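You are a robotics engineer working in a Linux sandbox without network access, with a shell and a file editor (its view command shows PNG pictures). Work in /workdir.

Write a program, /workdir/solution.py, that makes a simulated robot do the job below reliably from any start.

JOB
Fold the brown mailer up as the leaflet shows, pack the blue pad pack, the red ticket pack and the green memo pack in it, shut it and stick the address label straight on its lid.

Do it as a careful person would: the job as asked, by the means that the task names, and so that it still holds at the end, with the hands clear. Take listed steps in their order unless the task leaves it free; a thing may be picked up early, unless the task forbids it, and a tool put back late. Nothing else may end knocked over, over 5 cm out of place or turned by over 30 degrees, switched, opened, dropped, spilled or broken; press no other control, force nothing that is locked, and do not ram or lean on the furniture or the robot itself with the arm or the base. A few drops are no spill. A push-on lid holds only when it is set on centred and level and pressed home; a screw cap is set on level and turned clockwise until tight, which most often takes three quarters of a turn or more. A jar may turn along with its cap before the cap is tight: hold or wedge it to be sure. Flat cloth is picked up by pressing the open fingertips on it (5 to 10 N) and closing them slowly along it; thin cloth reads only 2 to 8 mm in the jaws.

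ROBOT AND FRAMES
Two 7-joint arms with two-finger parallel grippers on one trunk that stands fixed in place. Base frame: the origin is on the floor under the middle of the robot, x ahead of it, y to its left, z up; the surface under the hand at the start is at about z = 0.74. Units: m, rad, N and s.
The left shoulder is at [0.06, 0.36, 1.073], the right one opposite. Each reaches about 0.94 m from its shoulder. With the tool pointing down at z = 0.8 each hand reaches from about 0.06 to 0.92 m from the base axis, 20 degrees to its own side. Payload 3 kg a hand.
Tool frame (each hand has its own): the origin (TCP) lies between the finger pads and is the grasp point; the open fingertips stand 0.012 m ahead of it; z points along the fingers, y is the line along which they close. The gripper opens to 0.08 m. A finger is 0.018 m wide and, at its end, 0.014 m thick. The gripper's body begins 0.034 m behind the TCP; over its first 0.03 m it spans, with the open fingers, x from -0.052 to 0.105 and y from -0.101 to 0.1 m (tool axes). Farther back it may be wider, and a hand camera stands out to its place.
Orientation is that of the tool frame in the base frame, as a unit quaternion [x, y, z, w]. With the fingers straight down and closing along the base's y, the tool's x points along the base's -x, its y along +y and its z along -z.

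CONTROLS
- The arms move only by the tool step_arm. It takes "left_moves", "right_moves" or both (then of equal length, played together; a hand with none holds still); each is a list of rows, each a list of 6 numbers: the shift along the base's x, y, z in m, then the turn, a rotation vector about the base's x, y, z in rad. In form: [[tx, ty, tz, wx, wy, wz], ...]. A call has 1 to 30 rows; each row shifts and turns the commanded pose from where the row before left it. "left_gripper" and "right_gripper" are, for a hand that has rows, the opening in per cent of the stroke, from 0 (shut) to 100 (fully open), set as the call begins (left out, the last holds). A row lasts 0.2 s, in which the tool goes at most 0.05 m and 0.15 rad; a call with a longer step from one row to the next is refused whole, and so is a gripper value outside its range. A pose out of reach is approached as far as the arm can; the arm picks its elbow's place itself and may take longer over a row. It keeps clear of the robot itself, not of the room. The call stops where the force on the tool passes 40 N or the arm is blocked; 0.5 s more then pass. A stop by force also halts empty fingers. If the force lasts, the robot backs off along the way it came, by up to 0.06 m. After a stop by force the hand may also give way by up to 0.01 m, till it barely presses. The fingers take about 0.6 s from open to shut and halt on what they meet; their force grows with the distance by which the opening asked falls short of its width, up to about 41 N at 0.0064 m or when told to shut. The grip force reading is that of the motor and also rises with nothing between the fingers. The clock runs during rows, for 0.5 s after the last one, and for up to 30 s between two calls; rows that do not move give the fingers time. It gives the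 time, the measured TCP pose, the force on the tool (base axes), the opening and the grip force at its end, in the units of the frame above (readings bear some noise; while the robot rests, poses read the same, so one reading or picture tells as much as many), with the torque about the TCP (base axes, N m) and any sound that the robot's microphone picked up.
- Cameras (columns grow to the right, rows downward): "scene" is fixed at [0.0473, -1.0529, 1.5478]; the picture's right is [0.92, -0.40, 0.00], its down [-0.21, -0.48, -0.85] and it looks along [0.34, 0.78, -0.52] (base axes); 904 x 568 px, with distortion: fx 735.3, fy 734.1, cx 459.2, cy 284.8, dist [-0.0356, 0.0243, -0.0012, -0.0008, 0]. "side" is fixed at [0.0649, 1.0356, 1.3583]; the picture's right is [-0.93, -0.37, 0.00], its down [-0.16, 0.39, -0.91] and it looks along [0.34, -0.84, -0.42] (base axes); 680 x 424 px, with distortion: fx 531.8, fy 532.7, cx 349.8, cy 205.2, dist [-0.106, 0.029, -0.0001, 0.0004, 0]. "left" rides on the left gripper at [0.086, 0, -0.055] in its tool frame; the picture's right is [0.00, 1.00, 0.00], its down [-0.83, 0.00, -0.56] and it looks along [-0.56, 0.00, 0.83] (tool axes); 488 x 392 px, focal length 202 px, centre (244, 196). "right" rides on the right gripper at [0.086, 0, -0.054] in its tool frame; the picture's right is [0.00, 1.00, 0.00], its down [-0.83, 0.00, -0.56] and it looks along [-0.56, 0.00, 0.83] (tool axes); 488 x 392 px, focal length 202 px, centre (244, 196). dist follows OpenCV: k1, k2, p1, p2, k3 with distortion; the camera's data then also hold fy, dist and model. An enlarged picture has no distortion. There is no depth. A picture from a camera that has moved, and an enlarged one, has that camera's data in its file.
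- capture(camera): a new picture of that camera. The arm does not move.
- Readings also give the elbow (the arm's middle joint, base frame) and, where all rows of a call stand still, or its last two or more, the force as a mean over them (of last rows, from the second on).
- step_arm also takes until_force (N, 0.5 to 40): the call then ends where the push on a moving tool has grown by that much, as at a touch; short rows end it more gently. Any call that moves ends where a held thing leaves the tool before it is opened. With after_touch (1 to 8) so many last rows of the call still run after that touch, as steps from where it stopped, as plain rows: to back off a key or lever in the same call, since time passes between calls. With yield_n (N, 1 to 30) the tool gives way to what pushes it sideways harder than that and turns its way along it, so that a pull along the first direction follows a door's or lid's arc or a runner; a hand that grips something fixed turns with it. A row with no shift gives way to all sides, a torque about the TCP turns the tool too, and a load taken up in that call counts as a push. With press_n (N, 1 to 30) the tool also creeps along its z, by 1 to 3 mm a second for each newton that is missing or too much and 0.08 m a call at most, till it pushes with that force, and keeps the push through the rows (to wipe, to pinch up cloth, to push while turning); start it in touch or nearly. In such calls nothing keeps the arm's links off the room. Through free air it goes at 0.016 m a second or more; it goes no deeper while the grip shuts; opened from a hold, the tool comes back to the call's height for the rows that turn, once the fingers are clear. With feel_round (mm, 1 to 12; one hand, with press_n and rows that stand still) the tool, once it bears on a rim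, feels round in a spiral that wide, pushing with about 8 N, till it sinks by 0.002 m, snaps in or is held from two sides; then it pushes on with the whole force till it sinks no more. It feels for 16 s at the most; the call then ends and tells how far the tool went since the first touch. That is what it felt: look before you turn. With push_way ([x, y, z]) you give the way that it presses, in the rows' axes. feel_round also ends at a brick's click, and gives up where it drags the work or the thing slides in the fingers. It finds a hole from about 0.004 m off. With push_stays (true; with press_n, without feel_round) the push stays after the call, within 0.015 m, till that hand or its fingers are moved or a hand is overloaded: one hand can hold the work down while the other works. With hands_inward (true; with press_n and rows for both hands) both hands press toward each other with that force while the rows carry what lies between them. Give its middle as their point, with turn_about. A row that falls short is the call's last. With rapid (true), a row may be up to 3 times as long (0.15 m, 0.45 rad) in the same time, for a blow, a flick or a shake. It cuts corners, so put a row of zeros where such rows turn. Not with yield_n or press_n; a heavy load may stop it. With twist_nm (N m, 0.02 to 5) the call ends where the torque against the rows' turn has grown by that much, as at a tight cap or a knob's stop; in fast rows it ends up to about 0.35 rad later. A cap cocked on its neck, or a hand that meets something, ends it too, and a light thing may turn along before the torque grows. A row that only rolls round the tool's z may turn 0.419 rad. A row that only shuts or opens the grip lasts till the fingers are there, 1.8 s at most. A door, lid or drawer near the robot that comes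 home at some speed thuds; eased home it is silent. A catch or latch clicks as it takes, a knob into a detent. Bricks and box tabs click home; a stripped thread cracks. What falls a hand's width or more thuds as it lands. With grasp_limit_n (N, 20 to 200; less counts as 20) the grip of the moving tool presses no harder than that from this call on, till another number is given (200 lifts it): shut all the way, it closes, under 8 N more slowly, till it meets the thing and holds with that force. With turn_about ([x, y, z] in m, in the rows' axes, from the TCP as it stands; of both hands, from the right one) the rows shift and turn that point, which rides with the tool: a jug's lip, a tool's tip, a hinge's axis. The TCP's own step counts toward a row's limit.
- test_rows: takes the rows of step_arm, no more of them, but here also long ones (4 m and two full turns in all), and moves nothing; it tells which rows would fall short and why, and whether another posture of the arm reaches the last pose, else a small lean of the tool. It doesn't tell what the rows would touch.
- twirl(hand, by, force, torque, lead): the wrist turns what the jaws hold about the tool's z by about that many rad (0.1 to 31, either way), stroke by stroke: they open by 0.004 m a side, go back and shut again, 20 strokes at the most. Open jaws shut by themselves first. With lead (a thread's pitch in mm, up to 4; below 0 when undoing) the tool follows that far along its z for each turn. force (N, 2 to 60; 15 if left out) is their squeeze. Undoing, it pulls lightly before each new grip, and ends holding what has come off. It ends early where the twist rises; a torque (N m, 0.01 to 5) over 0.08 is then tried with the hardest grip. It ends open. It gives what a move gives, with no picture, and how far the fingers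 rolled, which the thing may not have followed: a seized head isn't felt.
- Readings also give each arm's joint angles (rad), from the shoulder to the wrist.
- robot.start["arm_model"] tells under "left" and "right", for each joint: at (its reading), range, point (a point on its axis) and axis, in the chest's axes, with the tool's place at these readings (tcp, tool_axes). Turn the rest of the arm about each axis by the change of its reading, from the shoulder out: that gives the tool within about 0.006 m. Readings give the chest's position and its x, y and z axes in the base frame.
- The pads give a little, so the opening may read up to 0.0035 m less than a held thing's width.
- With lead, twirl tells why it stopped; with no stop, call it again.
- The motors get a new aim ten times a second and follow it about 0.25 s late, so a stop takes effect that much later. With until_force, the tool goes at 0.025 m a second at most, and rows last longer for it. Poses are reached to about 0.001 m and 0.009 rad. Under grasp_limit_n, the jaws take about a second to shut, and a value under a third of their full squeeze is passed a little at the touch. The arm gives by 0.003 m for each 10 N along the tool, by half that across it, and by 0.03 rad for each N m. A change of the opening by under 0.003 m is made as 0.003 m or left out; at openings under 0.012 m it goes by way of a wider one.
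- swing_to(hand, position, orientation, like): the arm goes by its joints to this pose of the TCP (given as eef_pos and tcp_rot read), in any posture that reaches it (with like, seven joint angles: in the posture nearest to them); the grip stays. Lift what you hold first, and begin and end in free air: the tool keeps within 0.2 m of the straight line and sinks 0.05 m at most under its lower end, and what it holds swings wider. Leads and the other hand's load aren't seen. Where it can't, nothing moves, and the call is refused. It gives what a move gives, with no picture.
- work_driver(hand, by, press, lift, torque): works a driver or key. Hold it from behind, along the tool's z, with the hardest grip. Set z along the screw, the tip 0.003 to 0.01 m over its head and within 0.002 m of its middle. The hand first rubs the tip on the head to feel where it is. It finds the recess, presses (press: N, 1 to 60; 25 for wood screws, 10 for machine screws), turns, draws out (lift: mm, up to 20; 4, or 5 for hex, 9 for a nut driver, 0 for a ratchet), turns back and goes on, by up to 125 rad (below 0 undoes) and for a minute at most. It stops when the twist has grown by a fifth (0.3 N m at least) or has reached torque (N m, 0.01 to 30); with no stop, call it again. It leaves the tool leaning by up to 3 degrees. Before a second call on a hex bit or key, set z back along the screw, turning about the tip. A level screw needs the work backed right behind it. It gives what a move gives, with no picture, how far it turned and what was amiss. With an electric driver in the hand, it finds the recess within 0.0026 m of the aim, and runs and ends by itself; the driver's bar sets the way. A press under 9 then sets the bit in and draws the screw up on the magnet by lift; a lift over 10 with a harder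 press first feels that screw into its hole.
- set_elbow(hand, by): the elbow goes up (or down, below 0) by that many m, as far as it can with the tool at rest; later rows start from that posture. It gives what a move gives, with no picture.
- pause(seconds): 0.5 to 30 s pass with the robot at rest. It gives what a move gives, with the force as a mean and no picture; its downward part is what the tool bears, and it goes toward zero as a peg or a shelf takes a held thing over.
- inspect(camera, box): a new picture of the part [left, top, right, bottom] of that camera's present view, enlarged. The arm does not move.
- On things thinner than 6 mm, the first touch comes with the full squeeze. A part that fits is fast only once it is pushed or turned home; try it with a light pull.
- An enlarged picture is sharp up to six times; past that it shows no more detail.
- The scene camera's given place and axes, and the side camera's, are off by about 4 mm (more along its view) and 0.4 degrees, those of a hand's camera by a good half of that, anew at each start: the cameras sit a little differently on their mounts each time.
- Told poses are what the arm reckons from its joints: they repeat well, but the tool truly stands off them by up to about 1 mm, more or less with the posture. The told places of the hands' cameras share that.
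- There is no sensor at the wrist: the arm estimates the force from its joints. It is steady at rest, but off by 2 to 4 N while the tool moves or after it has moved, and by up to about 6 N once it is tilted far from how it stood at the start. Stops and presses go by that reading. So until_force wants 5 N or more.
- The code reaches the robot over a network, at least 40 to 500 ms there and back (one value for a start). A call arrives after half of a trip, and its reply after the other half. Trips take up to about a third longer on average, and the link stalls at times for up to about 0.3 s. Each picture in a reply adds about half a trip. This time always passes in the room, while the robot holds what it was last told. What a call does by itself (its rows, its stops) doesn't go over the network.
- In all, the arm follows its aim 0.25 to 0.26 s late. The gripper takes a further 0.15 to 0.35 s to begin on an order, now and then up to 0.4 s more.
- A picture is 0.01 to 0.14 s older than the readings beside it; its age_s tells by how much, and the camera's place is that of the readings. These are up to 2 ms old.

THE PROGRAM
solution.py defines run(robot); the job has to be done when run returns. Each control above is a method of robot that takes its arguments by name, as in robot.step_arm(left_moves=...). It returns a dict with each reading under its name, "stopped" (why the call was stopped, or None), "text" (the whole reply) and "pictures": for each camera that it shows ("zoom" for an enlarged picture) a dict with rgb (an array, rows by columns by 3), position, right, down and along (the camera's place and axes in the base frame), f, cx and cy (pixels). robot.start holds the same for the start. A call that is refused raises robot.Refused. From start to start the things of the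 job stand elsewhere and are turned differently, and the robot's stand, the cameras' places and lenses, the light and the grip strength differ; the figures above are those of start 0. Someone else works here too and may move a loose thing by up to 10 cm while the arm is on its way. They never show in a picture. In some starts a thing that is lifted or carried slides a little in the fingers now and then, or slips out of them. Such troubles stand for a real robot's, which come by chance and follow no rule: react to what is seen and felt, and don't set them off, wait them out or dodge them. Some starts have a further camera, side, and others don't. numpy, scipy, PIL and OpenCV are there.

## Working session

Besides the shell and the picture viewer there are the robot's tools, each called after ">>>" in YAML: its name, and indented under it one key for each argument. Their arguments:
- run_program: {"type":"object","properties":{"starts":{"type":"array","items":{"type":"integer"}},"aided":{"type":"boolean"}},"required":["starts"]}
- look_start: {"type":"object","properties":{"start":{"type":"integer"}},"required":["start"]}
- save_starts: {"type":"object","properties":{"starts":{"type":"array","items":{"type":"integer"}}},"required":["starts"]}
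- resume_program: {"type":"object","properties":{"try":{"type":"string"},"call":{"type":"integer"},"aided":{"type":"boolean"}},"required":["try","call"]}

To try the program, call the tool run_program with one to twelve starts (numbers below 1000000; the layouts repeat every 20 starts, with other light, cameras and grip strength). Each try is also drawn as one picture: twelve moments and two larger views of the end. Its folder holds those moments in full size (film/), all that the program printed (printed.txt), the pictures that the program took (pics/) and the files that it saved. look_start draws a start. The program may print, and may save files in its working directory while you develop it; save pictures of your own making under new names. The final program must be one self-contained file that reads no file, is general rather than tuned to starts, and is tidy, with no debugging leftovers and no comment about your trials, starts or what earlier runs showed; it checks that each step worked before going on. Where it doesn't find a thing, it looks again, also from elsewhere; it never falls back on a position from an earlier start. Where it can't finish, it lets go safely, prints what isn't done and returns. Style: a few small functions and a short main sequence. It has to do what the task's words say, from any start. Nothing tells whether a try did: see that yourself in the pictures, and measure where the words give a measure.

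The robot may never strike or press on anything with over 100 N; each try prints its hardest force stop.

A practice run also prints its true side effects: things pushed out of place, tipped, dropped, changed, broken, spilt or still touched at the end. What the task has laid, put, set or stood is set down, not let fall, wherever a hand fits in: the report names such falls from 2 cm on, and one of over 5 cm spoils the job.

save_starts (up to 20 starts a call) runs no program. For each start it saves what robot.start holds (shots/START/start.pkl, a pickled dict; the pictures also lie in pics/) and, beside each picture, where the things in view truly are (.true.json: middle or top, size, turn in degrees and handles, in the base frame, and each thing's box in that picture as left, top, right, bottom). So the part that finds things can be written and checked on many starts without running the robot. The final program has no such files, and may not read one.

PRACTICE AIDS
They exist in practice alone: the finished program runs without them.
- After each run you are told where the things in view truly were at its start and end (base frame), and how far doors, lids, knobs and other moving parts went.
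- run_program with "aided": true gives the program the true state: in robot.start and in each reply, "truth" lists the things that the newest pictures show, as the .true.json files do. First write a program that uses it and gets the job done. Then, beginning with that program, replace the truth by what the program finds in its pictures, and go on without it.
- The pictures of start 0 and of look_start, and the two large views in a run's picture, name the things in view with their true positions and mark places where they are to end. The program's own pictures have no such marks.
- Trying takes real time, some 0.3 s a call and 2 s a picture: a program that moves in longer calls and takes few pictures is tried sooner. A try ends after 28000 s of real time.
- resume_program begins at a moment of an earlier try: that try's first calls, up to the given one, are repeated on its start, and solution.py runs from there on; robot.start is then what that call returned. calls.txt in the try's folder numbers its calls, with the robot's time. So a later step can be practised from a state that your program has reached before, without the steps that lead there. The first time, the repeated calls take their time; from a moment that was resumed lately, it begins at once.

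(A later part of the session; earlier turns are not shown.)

>>> run_program:
  starts: [131,132,133,134,136,137,138,139,140,147,148,150]

```text
start 131: the program ran to its end; ended at 1364 s after 631 calls; force stops 0; side effects: none; picture: runs/106_start131/film.png
truly, at the start (base frame, m): brown mailer middle [0.502, -0.029, 0.741], turned -108.0 degrees; blue pad pack middle [0.632, 0.302, 0.748], turned 29.0 degrees; brown mailer inside top [0.505, -0.031, 0.743], turned -108.0 degrees; red ticket pack middle [0.747, 0.2, 0.748], turned -98.0 degrees; green memo pack middle [0.419, 0.25, 0.748], turned -121.0 degrees; address label middle [0.695, -0.257, 0.816], turned -76.0 degrees; brown mailer right lid wing middle [0.634, -0.177, 0.741], turned to 0.0 degrees (shut 90.0, open 0.0); brown mailer right back ear middle [0.55, -0.154, 0.741], turned to 0.0 degrees (shut 90.0, open 0.0); brown mailer left inner wall middle [0.563, 0.156, 0.741], turned to -0.0 degrees (shut 90.0, open 0.0); label feeder middle [0.747, -0.245, 0.777], turned -76.0 degrees; brown mailer lid middle [0.665, -0.084, 0.741], turned to -0.0 degrees (shut 90.0, open 0.0); brown mailer back wall middle [0.584, -0.057, 0.741], turned to -0.0 degrees (shut 90.0, open 0.0); brown mailer right outer wall middle [0.464, -0.142, 0.741], turned to -0.0 degrees (shut 90.0, open 0.0); brown mailer tuck flap middle [0.743, -0.109, 0.741], turned to -0.0 degrees (shut 90.0, open 0.0); brown mailer right wall top middle [0.452, -0.179, 0.741], turned to -0.0 degrees (shut 90.0, open 0.0); brown mailer left wall top middle [0.551, 0.12, 0.741], turned to -0.0 degrees (shut 90.0, open 0.0)
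truly, at the end (base frame, m): brown mailer middle [0.5, 0.004, 0.741], turned -90.0 degrees; blue pad pack middle [0.5, 0.003, 0.751], turned 89.0 degrees; brown mailer inside top [0.504, 0.004, 0.743], turned -90.0 degrees; red ticket pack middle [0.5, 0.003, 0.767], turned -92.0 degrees; green memo pack middle [0.501, 0.007, 0.783], turned -91.0 degrees; address label middle [0.5, -0.014, 0.812], turned -91.0 degrees; brown mailer right wall top middle [0.5, -0.076, 0.813], turned to 87.6 degrees (shut 90.0, open 0.0); brown mailer left wall top middle [0.501, 0.084, 0.813], turned to 86.7 degrees (shut 90.0, open 0.0); brown mailer right outer wall middle [0.5, -0.079, 0.777], turned to 89.6 degrees (shut 90.0, open 0.0); brown mailer right front ear middle [0.471, -0.076, 0.776], turned to 89.5 degrees (shut 90.0, open 0.0); brown mailer left outer wall middle [0.501, 0.088, 0.777], turned to 89.6 degrees (shut 90.0, open 0.0); brown mailer right lid wing middle [0.502, -0.068, 0.784], turned to 90.1 degrees (shut 90.0, open 0.0); brown mailer left front ear middle [0.472, 0.084, 0.776], turned to 89.5 degrees (shut 90.0, open 0.0); brown mailer right inner wall middle [0.5, -0.072, 0.778], turned to 91.8 degrees (shut 90.0, open 0.0); brown mailer left lid wing middle [0.503, 0.076, 0.784], turned to 89.2 degrees (shut 90.0, open 0.0); brown mailer left inner wall middle [0.501, 0.08, 0.778], turned to 92.7 degrees (shut 90.0, open 0.0)
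truly, parts that move: brown mailer right lid wing turns from 90 (shut) to 0 (open) degrees: 0 at the start, -12.5 to 163.1 on the way, 90.1 at the end; brown mailer right back ear turns from 90 (shut) to 0 (open) degrees: 0 at the start, -20.8 to 167.6 on the way, 90 at the end; brown mailer left inner wall turns from 90 (shut) to 0 (open) degrees: -0 at the start, -0 to 110.4 on the way, 92.7 at the end; brown mailer lid turns from 90 (shut) to 0 (open) degrees: -0 at the start, -101.6 to 91.5 on the way, 91.5 at the end; brown mailer back wall turns from 90 (shut) to 0 (open) degrees: -0 at the start, -0 to 145.4 on the way, 91.1 at the end; brown mailer right outer wall turns from 90 (shut) to 0 (open) degrees: -0 at the start, -0 to 90.4 on the way, 89.6 at the end; brown mailer tuck flap turns from 90 (shut) to 0 (open) degrees: -0 at the start, -0 to 115.3 on the way, 88.1 at the end; brown mailer right wall top turns from 90 (shut) to 0 (open) degrees: -0 at the start, -0.5 to 98.7 on the way, 87.6 at the end
   #391 stow stopped in row 12 (left hand): the held thing left the tool; the commanded pose is now the []
put the packs in: the blue pad pack is not in the fingers
   #466 stow stopped in row 5 (left hand): the held thing left the tool; the commanded pose is now the  []
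put the packs in: the green memo pack is not in the fingers
END #631 1364s cpu 73

start 132: the program ran to its end; ended at 1205 s after 546 calls; force stops 0; side effects: none; picture: runs/106_start132/film.png
truly, at the start (base frame, m): brown mailer middle [0.448, -0.084, 0.741], turned -76.0 degrees; blue pad pack middle [0.603, 0.255, 0.748], turned 28.0 degrees; brown mailer inside top [0.452, -0.083, 0.743], turned -76.0 degrees; red ticket pack middle [0.622, 0.12, 0.748], turned -177.0 degrees; green memo pack middle [0.425, 0.246, 0.748], turned 101.0 degrees; address label middle [0.662, -0.277, 0.816], turned -118.0 degrees; brown mailer right outer wall middle [0.476, -0.2, 0.741], turned to -0.0 degrees (shut 90.0, open 0.0); brown mailer right wall top middle [0.486, -0.237, 0.741], turned to -0.0 degrees (shut 90.0, open 0.0); brown mailer right inner wall middle [0.495, -0.274, 0.741], turned to -0.0 degrees (shut 90.0, open 0.0); brown mailer right back ear middle [0.555, -0.163, 0.741], turned to 0.0 degrees (shut 90.0, open 0.0); brown mailer right front ear middle [0.389, -0.204, 0.741], turned to -0.0 degrees (shut 90.0, open 0.0); brown mailer back wall middle [0.532, -0.063, 0.741], turned to -0.0 degrees (shut 90.0, open 0.0); brown mailer front wall middle [0.364, -0.105, 0.741], turned to 0.0 degrees (shut 90.0, open 0.0); brown mailer right lid wing middle [0.638, -0.138, 0.741], turned to 0.0 degrees (shut 90.0, open 0.0); brown mailer left inner wall middle [0.401, 0.106, 0.741], turned to -0.0 degrees (shut 90.0, open 0.0); brown mailer left wall top middle [0.41, 0.069, 0.741], turned to -0.0 degrees (shut 90.0, open 0.0)
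truly, at the end (base frame, m): brown mailer middle [0.502, 0.006, 0.741], turned -90.0 degrees; blue pad pack middle [0.503, 0.005, 0.751], turned 91.0 degrees; brown mailer inside top [0.506, 0.006, 0.743], turned -90.0 degrees; red ticket pack middle [0.503, 0.007, 0.767], turned -89.0 degrees; green memo pack middle [0.502, 0.008, 0.783], turned -90.0 degrees; address label middle [0.503, -0.013, 0.812], turned -89.0 degrees; brown mailer right wall top middle [0.502, -0.074, 0.813], turned to 86.4 degrees (shut 90.0, open 0.0); brown mailer left wall top middle [0.502, 0.087, 0.813], turned to 87.0 degrees (shut 90.0, open 0.0); brown mailer left outer wall middle [0.502, 0.09, 0.777], turned to 89.6 degrees (shut 90.0, open 0.0); brown mailer right outer wall middle [0.502, -0.077, 0.777], turned to 89.6 degrees (shut 90.0, open 0.0); brown mailer left front ear middle [0.473, 0.086, 0.776], turned to 89.5 degrees (shut 90.0, open 0.0); brown mailer right front ear middle [0.473, -0.074, 0.776], turned to 89.7 degrees (shut 90.0, open 0.0); brown mailer right lid wing middle [0.505, -0.065, 0.784], turned to 90.6 degrees (shut 90.0, open 0.0); brown mailer left lid wing middle [0.504, 0.078, 0.784], turned to 90.5 degrees (shut 90.0, open 0.0); brown mailer right inner wall middle [0.502, -0.07, 0.778], turned to 93.0 degrees (shut 90.0, open 0.0); brown mailer left inner wall middle [0.502, 0.083, 0.778], turned to 92.4 degrees (shut 90.0, open 0.0)
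truly, parts that move: brown mailer right outer wall turns from 90 (shut) to 0 (open) degrees: -0 at the start, -0 to 90.4 on the way, 89.6 at the end; brown mailer right wall top turns from 90 (shut) to 0 (open) degrees: -0 at the start, -0.5 to 98.9 on the way, 86.4 at the end; brown mailer right inner wall turns from 90 (shut) to 0 (open) degrees: -0 at the start, -0 to 119.6 on the way, 93 at the end; brown mailer right back ear turns from 90 (shut) to 0 (open) degrees: 0 at the start, -18.5 to 166.5 on the way, 90 at the end; brown mailer right front ear turns from 90 (shut) to 0 (open) degrees: -0 at the start, -11.9 to 155.2 on the way, 89.7 at the end; brown mailer back wall turns from 90 (shut) to 0 (open) degrees: -0 at the start, -0 to 144.5 on the way, 91.1 at the end; brown mailer front wall turns from 90 (shut) to 0 (open) degrees: 0 at the start, 0 to 140.8 on the way, 89.3 at the end; brown mailer right lid wing turns from 90 (shut) to 0 (open) degrees: 0 at the start, -12.4 to 164.2 on the way, 90.6 at the end
END #546 1205s cpu 59

start 133: the program ran to its end; ended at 1220 s after 547 calls; force stops 0; side effects: none; picture: runs/106_start133/film.png
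truly, at the start (base frame, m): brown mailer middle [0.482, -0.123, 0.741], turned -90.0 degrees; blue pad pack middle [0.568, 0.219, 0.748], turned 45.0 degrees; brown mailer inside top [0.486, -0.123, 0.743], turned -90.0 degrees; red ticket pack middle [0.665, 0.099, 0.748], turned -166.0 degrees; green memo pack middle [0.38, 0.184, 0.748], turned 84.0 degrees; address label middle [0.566, -0.334, 0.816], turned -83.0 degrees; label feeder middle [0.619, -0.328, 0.777], turned -83.0 degrees; brown mailer right back ear middle [0.567, -0.226, 0.741], turned to 0.0 degrees (shut 90.0, open 0.0); brown mailer right inner wall middle [0.481, -0.319, 0.741], turned to -0.0 degrees (shut 90.0, open 0.0); brown mailer right wall top middle [0.481, -0.281, 0.741], turned to -0.0 degrees (shut 90.0, open 0.0); brown mailer right outer wall middle [0.482, -0.242, 0.741], turned to -0.0 degrees (shut 90.0, open 0.0); brown mailer right lid wing middle [0.653, -0.222, 0.741], turned to 0.0 degrees (shut 90.0, open 0.0); brown mailer back wall middle [0.569, -0.123, 0.741], turned to -0.0 degrees (shut 90.0, open 0.0); brown mailer right front ear middle [0.396, -0.225, 0.741], turned to -0.0 degrees (shut 90.0, open 0.0); brown mailer lid middle [0.655, -0.124, 0.741], turned to -0.0 degrees (shut 90.0, open 0.0); brown mailer left inner wall middle [0.483, 0.073, 0.741], turned to -0.0 degrees (shut 90.0, open 0.0)
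truly, at the end (base frame, m): brown mailer middle [0.503, 0.002, 0.741], turned -90.0 degrees; blue pad pack middle [0.502, 0.003, 0.751], turned 91.0 degrees; brown mailer inside top [0.507, 0.002, 0.743], turned -90.0 degrees; red ticket pack middle [0.502, 0.005, 0.767], turned -89.0 degrees; green memo pack middle [0.501, 0.007, 0.783], turned 90.0 degrees; address label middle [0.507, -0.019, 0.812], turned -90.0 degrees; label feeder middle [0.619, -0.328, 0.777], turned -84.0 degrees; brown mailer right wall top middle [0.503, -0.079, 0.813], turned to 86.7 degrees (shut 90.0, open 0.0); brown mailer left wall top middle [0.502, 0.082, 0.813], turned to 88.4 degrees (shut 90.0, open 0.0); brown mailer right outer wall middle [0.503, -0.082, 0.777], turned to 89.6 degrees (shut 90.0, open 0.0); brown mailer right front ear middle [0.474, -0.079, 0.776], turned to 89.7 degrees (shut 90.0, open 0.0); brown mailer right inner wall middle [0.503, -0.075, 0.778], turned to 92.7 degrees (shut 90.0, open 0.0); brown mailer left outer wall middle [0.502, 0.085, 0.777], turned to 89.6 degrees (shut 90.0, open 0.0); brown mailer left front ear middle [0.473, 0.081, 0.776], turned to 89.5 degrees (shut 90.0, open 0.0); brown mailer left lid wing middle [0.504, 0.074, 0.784], turned to 89.2 degrees (shut 90.0, open 0.0); brown mailer right back ear middle [0.531, -0.078, 0.775], turned to 90.0 degrees (shut 90.0, open 0.0)
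truly, parts that move: brown mailer right back ear turns from 90 (shut) to 0 (open) degrees: 0 at the start, -17.2 to 166.5 on the way, 90 at the end; brown mailer right inner wall turns from 90 (shut) to 0 (open) degrees: -0 at the start, -0 to 117.7 on the way, 92.7 at the end; brown mailer right wall top turns from 90 (shut) to 0 (open) degrees: -0 at the start, -0.4 to 99.3 on the way, 86.7 at the end; brown mailer right outer wall turns from 90 (shut) to 0 (open) degrees: -0 at the start, -0 to 90.3 on the way, 89.6 at the end; brown mailer right lid wing turns from 90 (shut) to 0 (open) degrees: 0 at the start, -12.3 to 163.7 on the way, 90.6 at the end; brown mailer back wall turns from 90 (shut) to 0 (open) degrees: -0 at the start, -0 to 144 on the way, 91.1 at the end; brown mailer right front ear turns from 90 (shut) to 0 (open) degrees: -0 at the start, -10.4 to 154.7 on the way, 89.7 at the end; brown mailer lid turns from 90 (shut) to 0 (open) degrees: -0 at the start, -102.8 to 91.5 on the way, 91.5 at the end
END #547 1220s cpu 58

start 134: the program ran to its end; ended at 1389 s after 608 calls; force stops 23, the hardest at 56 N; side effects: none; picture: runs/106_start134/film.png
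truly, at the start (base frame, m): brown mailer middle [0.396, 0.057, 0.741], turned -75.0 degrees; blue pad pack middle [0.641, 0.353, 0.748], turned 23.0 degrees; brown mailer inside top [0.4, 0.058, 0.743], turned -75.0 degrees; red ticket pack middle [0.596, 0.252, 0.748], turned 165.0 degrees; green memo pack middle [0.391, 0.344, 0.748], turned 71.0 degrees; address label middle [0.574, -0.165, 0.816], turned -111.0 degrees; brown mailer left lid wing middle [0.537, 0.196, 0.741], turned to 0.0 degrees (shut 90.0, open 0.0); brown mailer left back ear middle [0.452, 0.179, 0.741], turned to 0.0 degrees (shut 90.0, open 0.0); brown mailer left inner wall middle [0.346, 0.246, 0.741], turned to -0.0 degrees (shut 90.0, open 0.0); brown mailer right outer wall middle [0.427, -0.058, 0.741], turned to -0.0 degrees (shut 90.0, open 0.0); brown mailer right wall top middle [0.437, -0.095, 0.741], turned to -0.0 degrees (shut 90.0, open 0.0); brown mailer left wall top middle [0.355, 0.21, 0.741], turned to -0.0 degrees (shut 90.0, open 0.0); brown mailer right front ear middle [0.34, -0.064, 0.741], turned to -0.0 degrees (shut 90.0, open 0.0); brown mailer right inner wall middle [0.447, -0.132, 0.741], turned to -0.0 degrees (shut 90.0, open 0.0); brown mailer right back ear middle [0.505, -0.02, 0.741], turned to 0.0 degrees (shut 90.0, open 0.0); brown mailer left outer wall middle [0.366, 0.172, 0.741], turned to -0.0 degrees (shut 90.0, open 0.0)
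truly, at the end (base frame, m): brown mailer middle [0.282, 0.069, 0.741], turned -73.0 degrees; blue pad pack middle [0.641, 0.353, 0.748], turned 23.0 degrees; brown mailer inside top [0.285, 0.07, 0.743], turned -73.0 degrees; red ticket pack middle [0.651, 0.26, 0.748], turned -157.0 degrees; green memo pack middle [0.47, 0.371, 0.748], turned 68.0 degrees; address label middle [0.574, -0.165, 0.816], turned -111.0 degrees; label feeder middle [0.623, -0.184, 0.777], turned -111.0 degrees; brown mailer left lid wing middle [0.417, 0.213, 0.742], turned to 0.3 degrees (shut 90.0, open 0.0); brown mailer right inner wall middle [0.339, -0.118, 0.742], turned to -0.0 degrees (shut 90.0, open 0.0); brown mailer right wall top middle [0.328, -0.082, 0.742], turned to 0.0 degrees (shut 90.0, open 0.0); brown mailer left back ear middle [0.333, 0.192, 0.742], turned to 0.4 degrees (shut 90.0, open 0.0); brown mailer tuck flap middle [0.524, 0.143, 0.742], turned to 0.0 degrees (shut 90.0, open 0.0); brown mailer right back ear middle [0.393, -0.004, 0.742], turned to 0.0 degrees (shut 90.0, open 0.0); brown mailer right outer wall middle [0.316, -0.045, 0.742], turned to 0.0 degrees (shut 90.0, open 0.0); brown mailer lid middle [0.446, 0.119, 0.742], turned to 0.1 degrees (shut 90.0, open 0.0); brown mailer right lid wing middle [0.474, 0.025, 0.742], turned to 0.0 degrees (shut 90.0, open 0.0)
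truly, parts that move: brown mailer left lid wing turns from 90 (shut) to 0 (open) degrees: 0 at the start, 0 to 0.3 on the way, 0.3 at the end; brown mailer left back ear turns from 90 (shut) to 0 (open) degrees: 0 at the start, 0 to 0.4 on the way, 0.4 at the end; brown mailer left inner wall turns from 90 (shut) to 0 (open) degrees: -0 at the start, -0 to 0.1 on the way, 0.1 at the end; brown mailer right outer wall turns from 90 (shut) to 0 (open) degrees: -0 at the start, -0 to -0 on the way, 0 at the end; brown mailer right wall top turns from 90 (shut) to 0 (open) degrees: -0 at the start, -0 to -0 on the way, 0 at the end; brown mailer left wall top turns from 90 (shut) to 0 (open) degrees: -0 at the start, -0 to 0.1 on the way, 0.1 at the end; brown mailer right front ear turns from 90 (shut) to 0 (open) degrees: -0 at the start, -0 to -0 on the way, 0 at the end; brown mailer right inner wall turns from 90 (shut) to 0 (open) degrees: -0 at the start, -0 to -0 on the way, -0 at the end
 []
   #244 slide stopped in row 7 (left hand): the force on the tool passed its limit at 52 N (the readings []
   #256 slide stopped in row 8 (left hand): the force on the tool passed its limit at 40 N (the readings []
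raise the front wall: the fold "front" stands at -8 degrees
   #303 slide stopped in row 7 (left hand): the force on the tool passed its limit at 40 N (the readings []
   #330 lift_front_wall  ["right hand out of reach, approached as far as the arm can: row 2 (row 2: the arm would meet the robot's body; "]
raise the front wall: right hand: out of reach
   #346 slide stopped in row 5 (left hand): the force on the tool passed its limit at 40 N (the readings []
   #358 slide stopped in row 3 (left hand): the force on the tool passed its limit at 41 N (the readings []
   #369 slide stopped in row 12 (left hand): the force on the tool passed its limit at 40 N (the reading []
   #409 lift_front_wall  ["right hand out of reach, approached as far as the arm can: row 3 (row 3: the arm would meet the robot's body; "]
raise the front wall: right hand: out of reach
   #425 slide stopped in row 17 (left hand): the force on the tool passed its limit at 46 N (the reading []
   #437 slide stopped in row 19 (left hand): the force on the tool passed its limit at 40 N (the reading []
   #461 slide stopped in row 2 (left hand): the force on the tool passed its limit at 40 N (the readings []
   #489 lift_front_wall  ["right hand out of reach, approached as far as the arm can: row 3 (row 3: the arm would meet the robot's body; "]
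raise the front wall: right hand: out of reach
   #505 slide stopped in row 9 (left hand): the force on the tool passed its limit at 40 N (the readings []
   #516 slide stopped in row 4 (left hand): the force on the tool passed its limit at 46 N (the readings []
   #528 slide stopped in row 7 (left hand): the force on the tool passed its limit at 40 N (the readings []
   #540 slide stopped in row 6 (left hand): the force on the tool passed its limit at 49 N (the readings []
   #552 slide stopped in row 2 (left hand): the force on the tool passed its limit at 40 N (the readings []
raise the front wall: the fold "front" stands at 6 degrees
   #587 slide stopped in row 17 (left hand): the force on the tool passed its limit at 40 N (the reading []
   #602 lift_front_wall  ["right hand out of reach, approached as far as the arm can: row 2 (row 2: the arm would meet the robot's body; "]
raise the front wall: right hand: out of reach
NOT DONE

start 136: the program ran to its end; ended at 1397 s after 589 calls; force stops 1, the hardest at 45 N; side effects: none; picture: runs/106_start136/film.png
truly, at the start (base frame, m): brown mailer middle [0.479, 0.109, 0.741], turned -118.0 degrees; blue pad pack middle [0.659, 0.399, 0.748], turned 71.0 degrees; brown mailer inside top [0.482, 0.107, 0.743], turned -118.0 degrees; red ticket pack middle [0.534, 0.382, 0.748], turned -147.0 degrees; green memo pack middle [0.362, 0.4, 0.748], turned 57.0 degrees; address label middle [0.546, -0.182, 0.816], turned -106.0 degrees; brown mailer lid middle [0.631, 0.027, 0.741], turned to -0.0 degrees (shut 90.0, open 0.0); brown mailer tuck flap middle [0.703, -0.011, 0.741], turned to -0.0 degrees (shut 90.0, open 0.0); brown mailer right lid wing middle [0.584, -0.059, 0.741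], turned to 0.0 degrees (shut 90.0, open 0.0); brown mailer left front ear middle [0.452, 0.24, 0.741], turned to -0.0 degrees (shut 90.0, open 0.0); brown mailer back wall middle [0.556, 0.068, 0.741], turned to -0.0 degrees (shut 90.0, open 0.0); brown mailer left inner wall middle [0.572, 0.281, 0.741], turned to -0.0 degrees (shut 90.0, open 0.0); brown mailer left lid wing middle [0.677, 0.114, 0.741], turned to 0.0 degrees (shut 90.0, open 0.0); label feeder middle [0.597, -0.197, 0.777], turned -106.0 degrees; brown mailer left wall top middle [0.554, 0.248, 0.741], turned to -0.0 degrees (shut 90.0, open 0.0); brown mailer right back ear middle [0.506, -0.022, 0.741], turned to 0.0 degrees (shut 90.0, open 0.0)
truly, at the end (base frame, m): brown mailer middle [0.505, 0.001, 0.741], turned -98.0 degrees; blue pad pack middle [0.504, 0.001, 0.751], turned 83.0 degrees; brown mailer inside top [0.509, 0.0, 0.743], turned -98.0 degrees; red ticket pack middle [0.504, 0.002, 0.767], turned -98.0 degrees; green memo pack middle [0.504, 0.005, 0.783], turned 82.0 degrees; address label middle [0.506, -0.017, 0.812], turned -98.0 degrees; label feeder middle [0.597, -0.197, 0.777], turned -106.0 degrees; brown mailer right wall top middle [0.494, -0.078, 0.813], turned to 89.1 degrees (shut 90.0, open 0.0); brown mailer left wall top middle [0.516, 0.08, 0.813], turned to 87.3 degrees (shut 90.0, open 0.0); brown mailer right outer wall middle [0.493, -0.082, 0.777], turned to 89.6 degrees (shut 90.0, open 0.0); brown mailer right lid wing middle [0.497, -0.07, 0.784], turned to 92.4 degrees (shut 90.0, open 0.0); brown mailer right inner wall middle [0.494, -0.075, 0.778], turned to 90.3 degrees (shut 90.0, open 0.0); brown mailer left front ear middle [0.487, 0.084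, 0.776], turned to 89.5 degrees (shut 90.0, open 0.0); brown mailer right back ear middle [0.521, -0.082, 0.775], turned to 89.6 degrees (shut 90.0, open 0.0); brown mailer right front ear middle [0.465, -0.074, 0.776], turned to 89.5 degrees (shut 90.0, open 0.0); brown mailer left outer wall middle [0.516, 0.084, 0.777], turned to 89.6 degrees (shut 90.0, open 0.0)
truly, parts that move: brown mailer lid turns from 90 (shut) to 0 (open) degrees: -0 at the start, -103.4 to 91.5 on the way, 91.5 at the end; brown mailer tuck flap turns from 90 (shut) to 0 (open) degrees: -0 at the start, -0 to 114.3 on the way, 88.1 at the end; brown mailer right lid wing turns from 90 (shut) to 0 (open) degrees: 0 at the start, -12.8 to 164.3 on the way, 92.4 at the end; brown mailer left front ear turns from 90 (shut) to 0 (open) degrees: -0 at the start, -9.8 to 158 on the way, 89.5 at the end; brown mailer back wall turns from 90 (shut) to 0 (open) degrees: -0 at the start, -0 to 145.8 on the way, 91.1 at the end; brown mailer left inner wall turns from 90 (shut) to 0 (open) degrees: -0 at the start, -0 to 120.1 on the way, 92.1 at the end; brown mailer left lid wing turns from 90 (shut) to 0 (open) degrees: 0 at the start, -1 to 159.8 on the way, 89.3 at the end; brown mailer left wall top turns from 90 (shut) to 0 (open) degrees: -0 at the start, -0 to 92 on the way, 87.3 at the end
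   #201 lock_side stopped in row 2 (left hand): the force on the tool passed its limit at 45 N (the readings []
close the left side: the left side wall did not lock
END #589 1396s cpu 65

start 137: the program ran to its end; ended at 1340 s after 576 calls; force stops 1, the hardest at 40 N; side effects: none; picture: runs/106_start137/film.png
truly, at the start (base frame, m): brown mailer middle [0.378, -0.078, 0.741], turned -77.0 degrees; blue pad pack middle [0.481, 0.238, 0.748], turned 97.0 degrees; brown mailer inside top [0.382, -0.077, 0.743], turned -77.0 degrees; red ticket pack middle [0.626, 0.241, 0.748], turned -139.0 degrees; green memo pack middle [0.359, 0.246, 0.748], turned -127.0 degrees; address label middle [0.51, -0.332, 0.816], turned -68.0 degrees; label feeder middle [0.559, -0.312, 0.777], turned -68.0 degrees; brown mailer left lid wing middle [0.522, 0.058, 0.741], turned to 0.0 degrees (shut 90.0, open 0.0); brown mailer right lid wing middle [0.568, -0.133, 0.741], turned to 0.0 degrees (shut 90.0, open 0.0); brown mailer right back ear middle [0.485, -0.158, 0.741], turned to 0.0 degrees (shut 90.0, open 0.0); brown mailer left back ear middle [0.437, 0.042, 0.741], turned to 0.0 degrees (shut 90.0, open 0.0); brown mailer left inner wall middle [0.333, 0.113, 0.741], turned to -0.0 degrees (shut 90.0, open 0.0); brown mailer right inner wall middle [0.424, -0.268, 0.741], turned to -0.0 degrees (shut 90.0, open 0.0); mailer leaflet middle [0.821, -0.083, 0.873], turned -80.0 degrees; brown mailer right wall top middle [0.415, -0.231, 0.741], turned to -0.0 degrees (shut 90.0, open 0.0); brown mailer left wall top middle [0.341, 0.076, 0.741], turned to -0.0 degrees (shut 90.0, open 0.0)
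truly, at the end (base frame, m): brown mailer middle [0.504, -0.006, 0.741], turned -90.0 degrees; blue pad pack middle [0.503, -0.006, 0.751], turned -89.0 degrees; brown mailer inside top [0.508, -0.006, 0.743], turned -90.0 degrees; red ticket pack middle [0.503, -0.004, 0.767], turned -91.0 degrees; green memo pack middle [0.503, -0.003, 0.783], turned -91.0 degrees; address label middle [0.503, -0.025, 0.812], turned -88.0 degrees; label feeder middle [0.559, -0.312, 0.777], turned -68.0 degrees; brown mailer left wall top middle [0.504, 0.075, 0.813], turned to 88.6 degrees (shut 90.0, open 0.0); brown mailer right wall top middle [0.504, -0.086, 0.813], turned to 86.6 degrees (shut 90.0, open 0.0); brown mailer left outer wall middle [0.504, 0.078, 0.777], turned to 89.6 degrees (shut 90.0, open 0.0); brown mailer right outer wall middle [0.504, -0.089, 0.777], turned to 89.6 degrees (shut 90.0, open 0.0); brown mailer left front ear middle [0.475, 0.074, 0.776], turned to 89.5 degrees (shut 90.0, open 0.0); brown mailer right front ear middle [0.475, -0.086, 0.776], turned to 89.7 degrees (shut 90.0, open 0.0); brown mailer left lid wing middle [0.506, 0.066, 0.784], turned to 90.0 degrees (shut 90.0, open 0.0); brown mailer right lid wing middle [0.506, -0.077, 0.784], turned to 92.0 degrees (shut 90.0, open 0.0); brown mailer left inner wall middle [0.504, 0.071, 0.778], turned to 90.9 degrees (shut 90.0, open 0.0)
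truly, parts that move: brown mailer left lid wing turns from 90 (shut) to 0 (open) degrees: 0 at the start, -1.4 to 161.7 on the way, 90 at the end; brown mailer right lid wing turns from 90 (shut) to 0 (open) degrees: 0 at the start, -11.4 to 165.4 on the way, 92 at the end; brown mailer right back ear turns from 90 (shut) to 0 (open) degrees: 0 at the start, -22.7 to 168.4 on the way, 90 at the end; brown mailer left back ear turns from 90 (shut) to 0 (open) degrees: 0 at the start, -22.7 to 153.8 on the way, 89.5 at the end; brown mailer left inner wall turns from 90 (shut) to 0 (open) degrees: -0 at the start, -0 to 110 on the way, 90.9 at the end; brown mailer right inner wall turns from 90 (shut) to 0 (open) degrees: -0 at the start, -0 to 116.2 on the way, 92.8 at the end; brown mailer right wall top turns from 90 (shut) to 0 (open) degrees: -0 at the start, -0.5 to 98.5 on the way, 86.6 at the end; brown mailer left wall top turns from 90 (shut) to 0 (open) degrees: -0 at the start, -0 to 95 on the way, 88.6 at the end
   #80 slide stopped in row 3 (left hand): the force on the tool passed its limit at 40 N (the readings []
END #576 1339s cpu 64

start 138: the program ran to its end; ended at 1383 s after 543 calls; force stops 0; side effects: none; picture: runs/106_start138/film.png
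truly, at the start (base frame, m): brown mailer middle [0.395, -0.029, 0.741], turned -95.0 degrees; blue pad pack middle [0.601, 0.227, 0.748], turned -161.0 degrees; brown mailer inside top [0.399, -0.029, 0.743], turned -95.0 degrees; red ticket pack middle [0.578, 0.139, 0.748], turned 178.0 degrees; green memo pack middle [0.365, 0.236, 0.748], turned -151.0 degrees; address label middle [0.561, -0.27, 0.816], turned -122.0 degrees; label feeder middle [0.606, -0.298, 0.777], turned -122.0 degrees; brown mailer right lid wing middle [0.558, -0.14, 0.741], turned to 0.0 degrees (shut 90.0, open 0.0); brown mailer right back ear middle [0.472, -0.138, 0.741], turned to 0.0 degrees (shut 90.0, open 0.0); brown mailer left inner wall middle [0.411, 0.166, 0.741], turned to -0.0 degrees (shut 90.0, open 0.0); brown mailer right inner wall middle [0.379, -0.224, 0.741], turned to -0.0 degrees (shut 90.0, open 0.0); brown mailer left wall top middle [0.408, 0.129, 0.741], turned to -0.0 degrees (shut 90.0, open 0.0); brown mailer lid middle [0.567, -0.043, 0.741], turned to -0.0 degrees (shut 90.0, open 0.0); brown mailer tuck flap middle [0.648, -0.049, 0.741], turned to -0.0 degrees (shut 90.0, open 0.0); brown mailer right wall top middle [0.382, -0.186, 0.741], turned to -0.0 degrees (shut 90.0, open 0.0); brown mailer right outer wall middle [0.385, -0.147, 0.741], turned to -0.0 degrees (shut 90.0, open 0.0)
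truly, at the end (base frame, m): brown mailer middle [0.5, -0.014, 0.741], turned -90.0 degrees; blue pad pack middle [0.5, -0.014, 0.751], turned -90.0 degrees; brown mailer inside top [0.504, -0.014, 0.743], turned -90.0 degrees; red ticket pack middle [0.501, -0.012, 0.767], turned -90.0 degrees; green memo pack middle [0.501, -0.012, 0.783], turned -90.0 degrees; address label middle [0.502, -0.031, 0.812], turned -90.0 degrees; label feeder middle [0.606, -0.298, 0.777], turned -123.0 degrees; brown mailer right wall top middle [0.5, -0.094, 0.813], turned to 85.2 degrees (shut 90.0, open 0.0); brown mailer left wall top middle [0.501, 0.066, 0.813], turned to 87.7 degrees (shut 90.0, open 0.0); brown mailer right outer wall middle [0.5, -0.098, 0.777], turned to 89.6 degrees (shut 90.0, open 0.0); brown mailer left outer wall middle [0.501, 0.069, 0.777], turned to 89.6 degrees (shut 90.0, open 0.0); brown mailer left front ear middle [0.471, 0.066, 0.776], turned to 89.5 degrees (shut 90.0, open 0.0); brown mailer right front ear middle [0.471, -0.094, 0.776], turned to 89.6 degrees (shut 90.0, open 0.0); brown mailer left lid wing middle [0.503, 0.058, 0.784], turned to 89.2 degrees (shut 90.0, open 0.0); brown mailer right lid wing middle [0.502, -0.085, 0.784], turned to 91.9 degrees (shut 90.0, open 0.0); brown mailer right inner wall middle [0.5, -0.09, 0.778], turned to 94.2 degrees (shut 90.0, open 0.0)
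truly, parts that move: brown mailer right lid wing turns from 90 (shut) to 0 (open) degrees: 0 at the start, -13 to 164.3 on the way, 91.9 at the end; brown mailer right back ear turns from 90 (shut) to 0 (open) degrees: 0 at the start, -24.8 to 167 on the way, 90 at the end; brown mailer left inner wall turns from 90 (shut) to 0 (open) degrees: -0 at the start, -0 to 110.5 on the way, 91.7 at the end; brown mailer right inner wall turns from 90 (shut) to 0 (open) degrees: -0 at the start, -0 to 119.8 on the way, 94.2 at the end; brown mailer left wall top turns from 90 (shut) to 0 (open) degrees: -0 at the start, -0 to 92.5 on the way, 87.7 at the end; brown mailer lid turns from 90 (shut) to 0 (open) degrees: -0 at the start, -102.2 to 91.5 on the way, 91.5 at the end; brown mailer tuck flap turns from 90 (shut) to 0 (open) degrees: -0 at the start, -0 to 114.4 on the way, 88.1 at the end; brown mailer right wall top turns from 90 (shut) to 0 (open) degrees: -0 at the start, -0.5 to 98.8 on the way, 85.2 at the end
   #55 stand_off  ["left hand out of reach, approached as far as the arm can: row 1 (row 1: the arm would meet the robot's body; s"]
make room: left hand: out of reach
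   #57 let_go  ["left hand out of reach, approached as far as the arm can: row 1 (row 1: the arm would meet the robot's body; s"]
left hand: out of reach
   #58 let_go  ['left hand out of reach, approached as far as the arm can: row 1']
   #60 let_go  ["left hand out of reach, approached as far as the arm can: row 1 (row 1: the arm would meet the robot's body; s"]
left hand: out of reach
 #62 138s make_room blue NOT FOUND [676.8 281.5 -23. ] q0.00 s0.75
 #62 138s make_room red NOT FOUND [517.9 290.8 -22.9] q1.00 s0.67
END #543 1382s cpu 63

start 139: the program ran to its end; ended at 1562 s after 639 calls; force stops 0; side effects: none; picture: runs/106_start139/film.png
truly, at the start (base frame, m): brown mailer middle [0.503, 0.141, 0.741], turned -106.0 degrees; blue pad pack middle [0.684, 0.288, 0.748], turned 145.0 degrees; brown mailer inside top [0.507, 0.14, 0.743], turned -106.0 degrees; red ticket pack middle [0.444, 0.41, 0.748], turned -79.0 degrees; green memo pack middle [0.631, 0.412, 0.748], turned 97.0 degrees; address label middle [0.611, -0.201, 0.816], turned -74.0 degrees; brown mailer right lid wing middle [0.64, -0.002, 0.741], turned to 0.0 degrees (shut 90.0, open 0.0); brown mailer right back ear middle [0.556, 0.018, 0.741], turned to 0.0 degrees (shut 90.0, open 0.0); brown mailer lid middle [0.668, 0.092, 0.741], turned to -0.0 degrees (shut 90.0, open 0.0); brown mailer back wall middle [0.587, 0.116, 0.741], turned to -0.0 degrees (shut 90.0, open 0.0); label feeder middle [0.662, -0.187, 0.777], turned -74.0 degrees; brown mailer tuck flap middle [0.747, 0.069, 0.741], turned to -0.0 degrees (shut 90.0, open 0.0); brown mailer right outer wall middle [0.469, 0.027, 0.741], turned to -0.0 degrees (shut 90.0, open 0.0); brown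 mailer right wall top middle [0.458, -0.011, 0.741], turned to -0.0 degrees (shut 90.0, open 0.0); brown mailer right inner wall middle [0.447, -0.047, 0.741], turned to -0.0 degrees (shut 90.0, open 0.0); brown mailer left lid wing middle [0.695, 0.186, 0.741], turned to 0.0 degrees (shut 90.0, open 0.0)
truly, at the end (base frame, m): brown mailer middle [0.503, 0.005, 0.741], turned -90.0 degrees; blue pad pack middle [0.504, 0.002, 0.751], turned -89.0 degrees; brown mailer inside top [0.507, 0.005, 0.743], turned -90.0 degrees; red ticket pack middle [0.504, 0.006, 0.767], turned -90.0 degrees; green memo pack middle [0.504, 0.006, 0.783], turned -90.0 degrees; address label middle [0.506, -0.012, 0.812], turned -89.0 degrees; brown mailer right wall top middle [0.504, -0.076, 0.813], turned to 87.1 degrees (shut 90.0, open 0.0); brown mailer left wall top middle [0.503, 0.085, 0.813], turned to 84.2 degrees (shut 90.0, open 0.0); brown mailer right outer wall middle [0.504, -0.079, 0.777], turned to 89.6 degrees (shut 90.0, open 0.0); brown mailer right front ear middle [0.475, -0.076, 0.776], turned to 89.6 degrees (shut 90.0, open 0.0); brown mailer left outer wall middle [0.503, 0.088, 0.777], turned to 89.6 degrees (shut 90.0, open 0.0); brown mailer right lid wing middle [0.506, -0.067, 0.784], turned to 89.9 degrees (shut 90.0, open 0.0); brown mailer left front ear middle [0.474, 0.085, 0.776], turned to 89.5 degrees (shut 90.0, open 0.0); brown mailer right inner wall middle [0.504, -0.072, 0.778], turned to 92.3 degrees (shut 90.0, open 0.0); brown mailer left lid wing middle [0.505, 0.076, 0.784], turned to 90.6 degrees (shut 90.0, open 0.0); brown mailer left inner wall middle [0.503, 0.081, 0.779], turned to 95.2 degrees (shut 90.0, open 0.0)
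truly, parts that move: brown mailer right lid wing turns from 90 (shut) to 0 (open) degrees: 0 at the start, -12.6 to 161.5 on the way, 89.9 at the end; brown mailer right back ear turns from 90 (shut) to 0 (open) degrees: 0 at the start, -21.3 to 168 on the way, 90 at the end; brown mailer lid turns from 90 (shut) to 0 (open) degrees: -0 at the start, -102.3 to 91.5 on the way, 91.5 at the end; brown mailer back wall turns from 90 (shut) to 0 (open) degrees: -0 at the start, -0 to 145.6 on the way, 91 at the end; brown mailer tuck flap turns from 90 (shut) to 0 (open) degrees: -0 at the start, -0 to 114 on the way, 88.1 at the end; brown mailer right outer wall turns from 90 (shut) to 0 (open) degrees: -0 at the start, -0 to 90.4 on the way, 89.6 at the end; brown mailer right wall top turns from 90 (shut) to 0 (open) degrees: -0 at the start, -0.5 to 98.9 on the way, 87.1 at the end; brown mailer right inner wall turns from 90 (shut) to 0 (open) degrees: -0 at the start, -0 to 119.7 on the way, 92.3 at the end
   #359 fetch stopped in row 5 (left hand): the held thing left the tool; the commanded pose is now the  []
put the packs in: the blue pad pack is not in the fingers
   #418 stow stopped in row 13 (left hand): the held thing left the tool; the commanded pose is now the []
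put the packs in: the red ticket pack is not in the fingers
   #456 stow stopped in row 9 (left hand): the held thing left the tool; the commanded pose is now the  []
put the packs in: the red ticket pack is not in the fingers
END #639 1561s cpu 87

start 140: the program ran to its end; ended at 1308 s after 529 calls; force stops 1, the hardest at 47 N; side effects: none; picture: runs/106_start140/film.png
truly, at the start (base frame, m): brown mailer middle [0.364, -0.102, 0.741], turned -110.0 degrees; blue pad pack middle [0.436, 0.201, 0.748], turned 97.0 degrees; brown mailer inside top [0.367, -0.104, 0.743], turned -110.0 degrees; red ticket pack middle [0.604, 0.192, 0.748], turned 84.0 degrees; green memo pack middle [0.326, 0.205, 0.748], turned 75.0 degrees; address label middle [0.532, -0.34, 0.816], turned -80.0 degrees; label feeder middle [0.584, -0.33, 0.777], turned -80.0 degrees; brown mailer tuck flap middle [0.603, -0.188, 0.741], turned to -0.0 degrees (shut 90.0, open 0.0); brown mailer lid middle [0.526, -0.161, 0.741], turned to -0.0 degrees (shut 90.0, open 0.0); brown mailer right lid wing middle [0.492, -0.253, 0.741], turned to 0.0 degrees (shut 90.0, open 0.0); brown mailer left lid wing middle [0.558, -0.068, 0.741], turned to 0.0 degrees (shut 90.0, open 0.0); brown mailer back wall middle [0.446, -0.132, 0.741], turned to -0.0 degrees (shut 90.0, open 0.0); mailer leaflet middle [0.866, -0.062, 0.873], turned -86.0 degrees; brown mailer right back ear middle [0.409, -0.228, 0.741], turned to 0.0 degrees (shut 90.0, open 0.0); brown mailer left back ear middle [0.479, -0.035, 0.741], turned to 0.0 degrees (shut 90.0, open 0.0); brown mailer left inner wall middle [0.43, 0.082, 0.741], turned to -0.0 degrees (shut 90.0, open 0.0)
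truly, at the end (base frame, m): brown mailer middle [0.519, -0.007, 0.787], turned -101.0 degrees; blue pad pack middle [0.677, 0.165, 0.748], turned 91.0 degrees; brown mailer inside top [0.522, -0.008, 0.784], turned -101.0 degrees; red ticket pack middle [0.56, 0.26, 0.748], turned 0.0 degrees; green memo pack middle [0.33, 0.232, 0.748], turned 67.0 degrees; address label middle [0.532, -0.34, 0.816], turned -80.0 degrees; label feeder middle [0.584, -0.33, 0.777], turned -80.0 degrees; brown mailer left front ear middle [0.551, 0.068, 0.828], turned to 89.5 degrees (shut 90.0, open 0.0); brown mailer right front ear middle [0.521, -0.089, 0.828], turned to 89.5 degrees (shut 90.0, open 0.0); brown mailer right wall top middle [0.566, -0.098, 0.819], turned to 89.6 degrees (shut 90.0, open 0.0); brown mailer right outer wall middle [0.534, -0.095, 0.803], turned to 89.6 degrees (shut 90.0, open 0.0); brown mailer left outer wall middle [0.566, 0.069, 0.803], turned to 89.6 degrees (shut 90.0, open 0.0); brown mailer right inner wall middle [0.536, -0.088, 0.803], turned to 89.8 degrees (shut 90.0, open 0.0); brown mailer left inner wall middle [0.566, 0.062, 0.803], turned to 92.3 degrees (shut 90.0, open 0.0); brown mailer left wall top middle [0.597, 0.06, 0.819], turned to 87.1 degrees (shut 90.0, open 0.0); brown mailer right back ear middle [0.546, -0.094, 0.777], turned to 89.5 degrees (shut 90.0, open 0.0)
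truly, parts that move: brown mailer tuck flap turns from 90 (shut) to 0 (open) degrees: -0 at the start, -0 to 114.2 on the way, 59.1 at the end; brown mailer lid turns from 90 (shut) to 0 (open) degrees: -0 at the start, -102.3 to 11.8 on the way, -46.5 at the end; brown mailer right lid wing turns from 90 (shut) to 0 (open) degrees: 0 at the start, -12.8 to 164.8 on the way, 90.9 at the end; brown mailer left lid wing turns from 90 (shut) to 0 (open) degrees: 0 at the start, -1.5 to 157.8 on the way, 69.6 at the end; brown mailer back wall turns from 90 (shut) to 0 (open) degrees: -0 at the start, -0 to 145.4 on the way, 90.6 at the end; brown mailer right back ear turns from 90 (shut) to 0 (open) degrees: 0 at the start, -20.8 to 167.5 on the way, 89.5 at the end; brown mailer left back ear turns from 90 (shut) to 0 (open) degrees: 0 at the start, -20.8 to 153.5 on the way, 89.5 at the end; brown mailer left inner wall turns from 90 (shut) to 0 (open) degrees: -0 at the start, -0 to 111.1 on the way, 92.3 at the end
   #419 stow stopped in row 13 (left hand): the force on the tool passed its limit at 47 N (the reading []
put the packs in: left hand: stopped in row 13 (left hand): the force on the tool passed its limit at 47 N (the readings are from after the stop); the commanded pose is n
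put the packs in: cannot find the brown mailer
put the packs in: cannot find the brown mailer
put the packs in: cannot find the brown mailer
put the packs in: cannot find the brown mailer
put the packs in: cannot find the brown mailer
put the packs in: cannot find the brown mailer
put the packs in: cannot find the brown mailer
NOT DONE

start 147: the program ran to its end; ended at 1381 s after 541 calls; force stops 0; side effects: none; picture: runs/106_start147/film.png
truly, at the start (base frame, m): brown mailer middle [0.492, -0.128, 0.741], turned -91.0 degrees; blue pad pack middle [0.752, 0.134, 0.748], turned 48.0 degrees; brown mailer inside top [0.496, -0.128, 0.743], turned -91.0 degrees; red ticket pack middle [0.393, 0.155, 0.748], turned 97.0 degrees; green memo pack middle [0.542, 0.174, 0.748], turned 7.0 degrees; address label middle [0.59, -0.323, 0.816], turned -101.0 degrees; label feeder middle [0.642, -0.333, 0.777], turned -101.0 degrees; brown mailer right back ear middle [0.576, -0.232, 0.741], turned to 0.0 degrees (shut 90.0, open 0.0); brown mailer right lid wing middle [0.662, -0.229, 0.741], turned to 0.0 degrees (shut 90.0, open 0.0); brown mailer left inner wall middle [0.494, 0.067, 0.741], turned to -0.0 degrees (shut 90.0, open 0.0); brown mailer right outer wall middle [0.49, -0.247, 0.741], turned to -0.0 degrees (shut 90.0, open 0.0); brown mailer right wall top middle [0.489, -0.286, 0.741], turned to -0.0 degrees (shut 90.0, open 0.0); brown mailer back wall middle [0.579, -0.129, 0.741], turned to -0.0 degrees (shut 90.0, open 0.0); brown mailer lid middle [0.664, -0.131, 0.741], turned to -0.0 degrees (shut 90.0, open 0.0); brown mailer right inner wall middle [0.489, -0.324, 0.741], turned to -0.0 degrees (shut 90.0,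 open 0.0); brown mailer left wall top middle [0.494, 0.03, 0.741], turned to -0.0 degrees (shut 90.0, open 0.0)
truly, at the end (base frame, m): brown mailer middle [0.504, 0.002, 0.741], turned -90.0 degrees; blue pad pack middle [0.504, 0.003, 0.751], turned 91.0 degrees; brown mailer inside top [0.508, 0.002, 0.743], turned -90.0 degrees; red ticket pack middle [0.505, 0.005, 0.767], turned -88.0 degrees; green memo pack middle [0.504, 0.006, 0.783], turned 91.0 degrees; address label middle [0.509, -0.02, 0.812], turned -90.0 degrees; brown mailer right wall top middle [0.504, -0.078, 0.813], turned to 89.9 degrees (shut 90.0, open 0.0); brown mailer left wall top middle [0.503, 0.082, 0.813], turned to 88.3 degrees (shut 90.0, open 0.0); label feeder middle [0.642, -0.332, 0.777], turned -101.0 degrees; brown mailer right outer wall middle [0.504, -0.081, 0.777], turned to 89.6 degrees (shut 90.0, open 0.0); brown mailer right front ear middle [0.475, -0.078, 0.776], turned to 89.8 degrees (shut 90.0, open 0.0); brown mailer right lid wing middle [0.506, -0.069, 0.784], turned to 92.3 degrees (shut 90.0, open 0.0); brown mailer left outer wall middle [0.503, 0.086, 0.777], turned to 89.6 degrees (shut 90.0, open 0.0); brown mailer right inner wall middle [0.504, -0.074, 0.778], turned to 89.5 degrees (shut 90.0, open 0.0); brown mailer left front ear middle [0.474, 0.082, 0.776], turned to 89.5 degrees (shut 90.0, open 0.0); brown mailer left lid wing middle [0.505, 0.073, 0.784], turned to 91.5 degrees (shut 90.0, open 0.0)
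truly, parts that move: brown mailer right back ear turns from 90 (shut) to 0 (open) degrees: 0 at the start, -19.5 to 167.3 on the way, 90 at the end; brown mailer right lid wing turns from 90 (shut) to 0 (open) degrees: 0 at the start, -12.8 to 164.4 on the way, 92.3 at the end; brown mailer left inner wall turns from 90 (shut) to 0 (open) degrees: -0 at the start, -0 to 110.9 on the way, 91.2 at the end; brown mailer right outer wall turns from 90 (shut) to 0 (open) degrees: -0 at the start, -0 to 90.4 on the way, 89.6 at the end; brown mailer right wall top turns from 90 (shut) to 0 (open) degrees: -0 at the start, -0.5 to 99.1 on the way, 89.9 at the end; brown mailer back wall turns from 90 (shut) to 0 (open) degrees: -0 at the start, -0 to 144.9 on the way, 91 at the end; brown mailer lid turns from 90 (shut) to 0 (open) degrees: -0 at the start, -102.6 to 91.5 on the way, 91.5 at the end; brown mailer right inner wall turns from 90 (shut) to 0 (open) degrees: -0 at the start, -0 to 109.9 on the way, 89.5 at the end
END #541 1380s cpu 61

start 148: the program ran to its end; ended at 1219 s after 558 calls; force stops 0; side effects: none; picture: runs/106_start148/film.png
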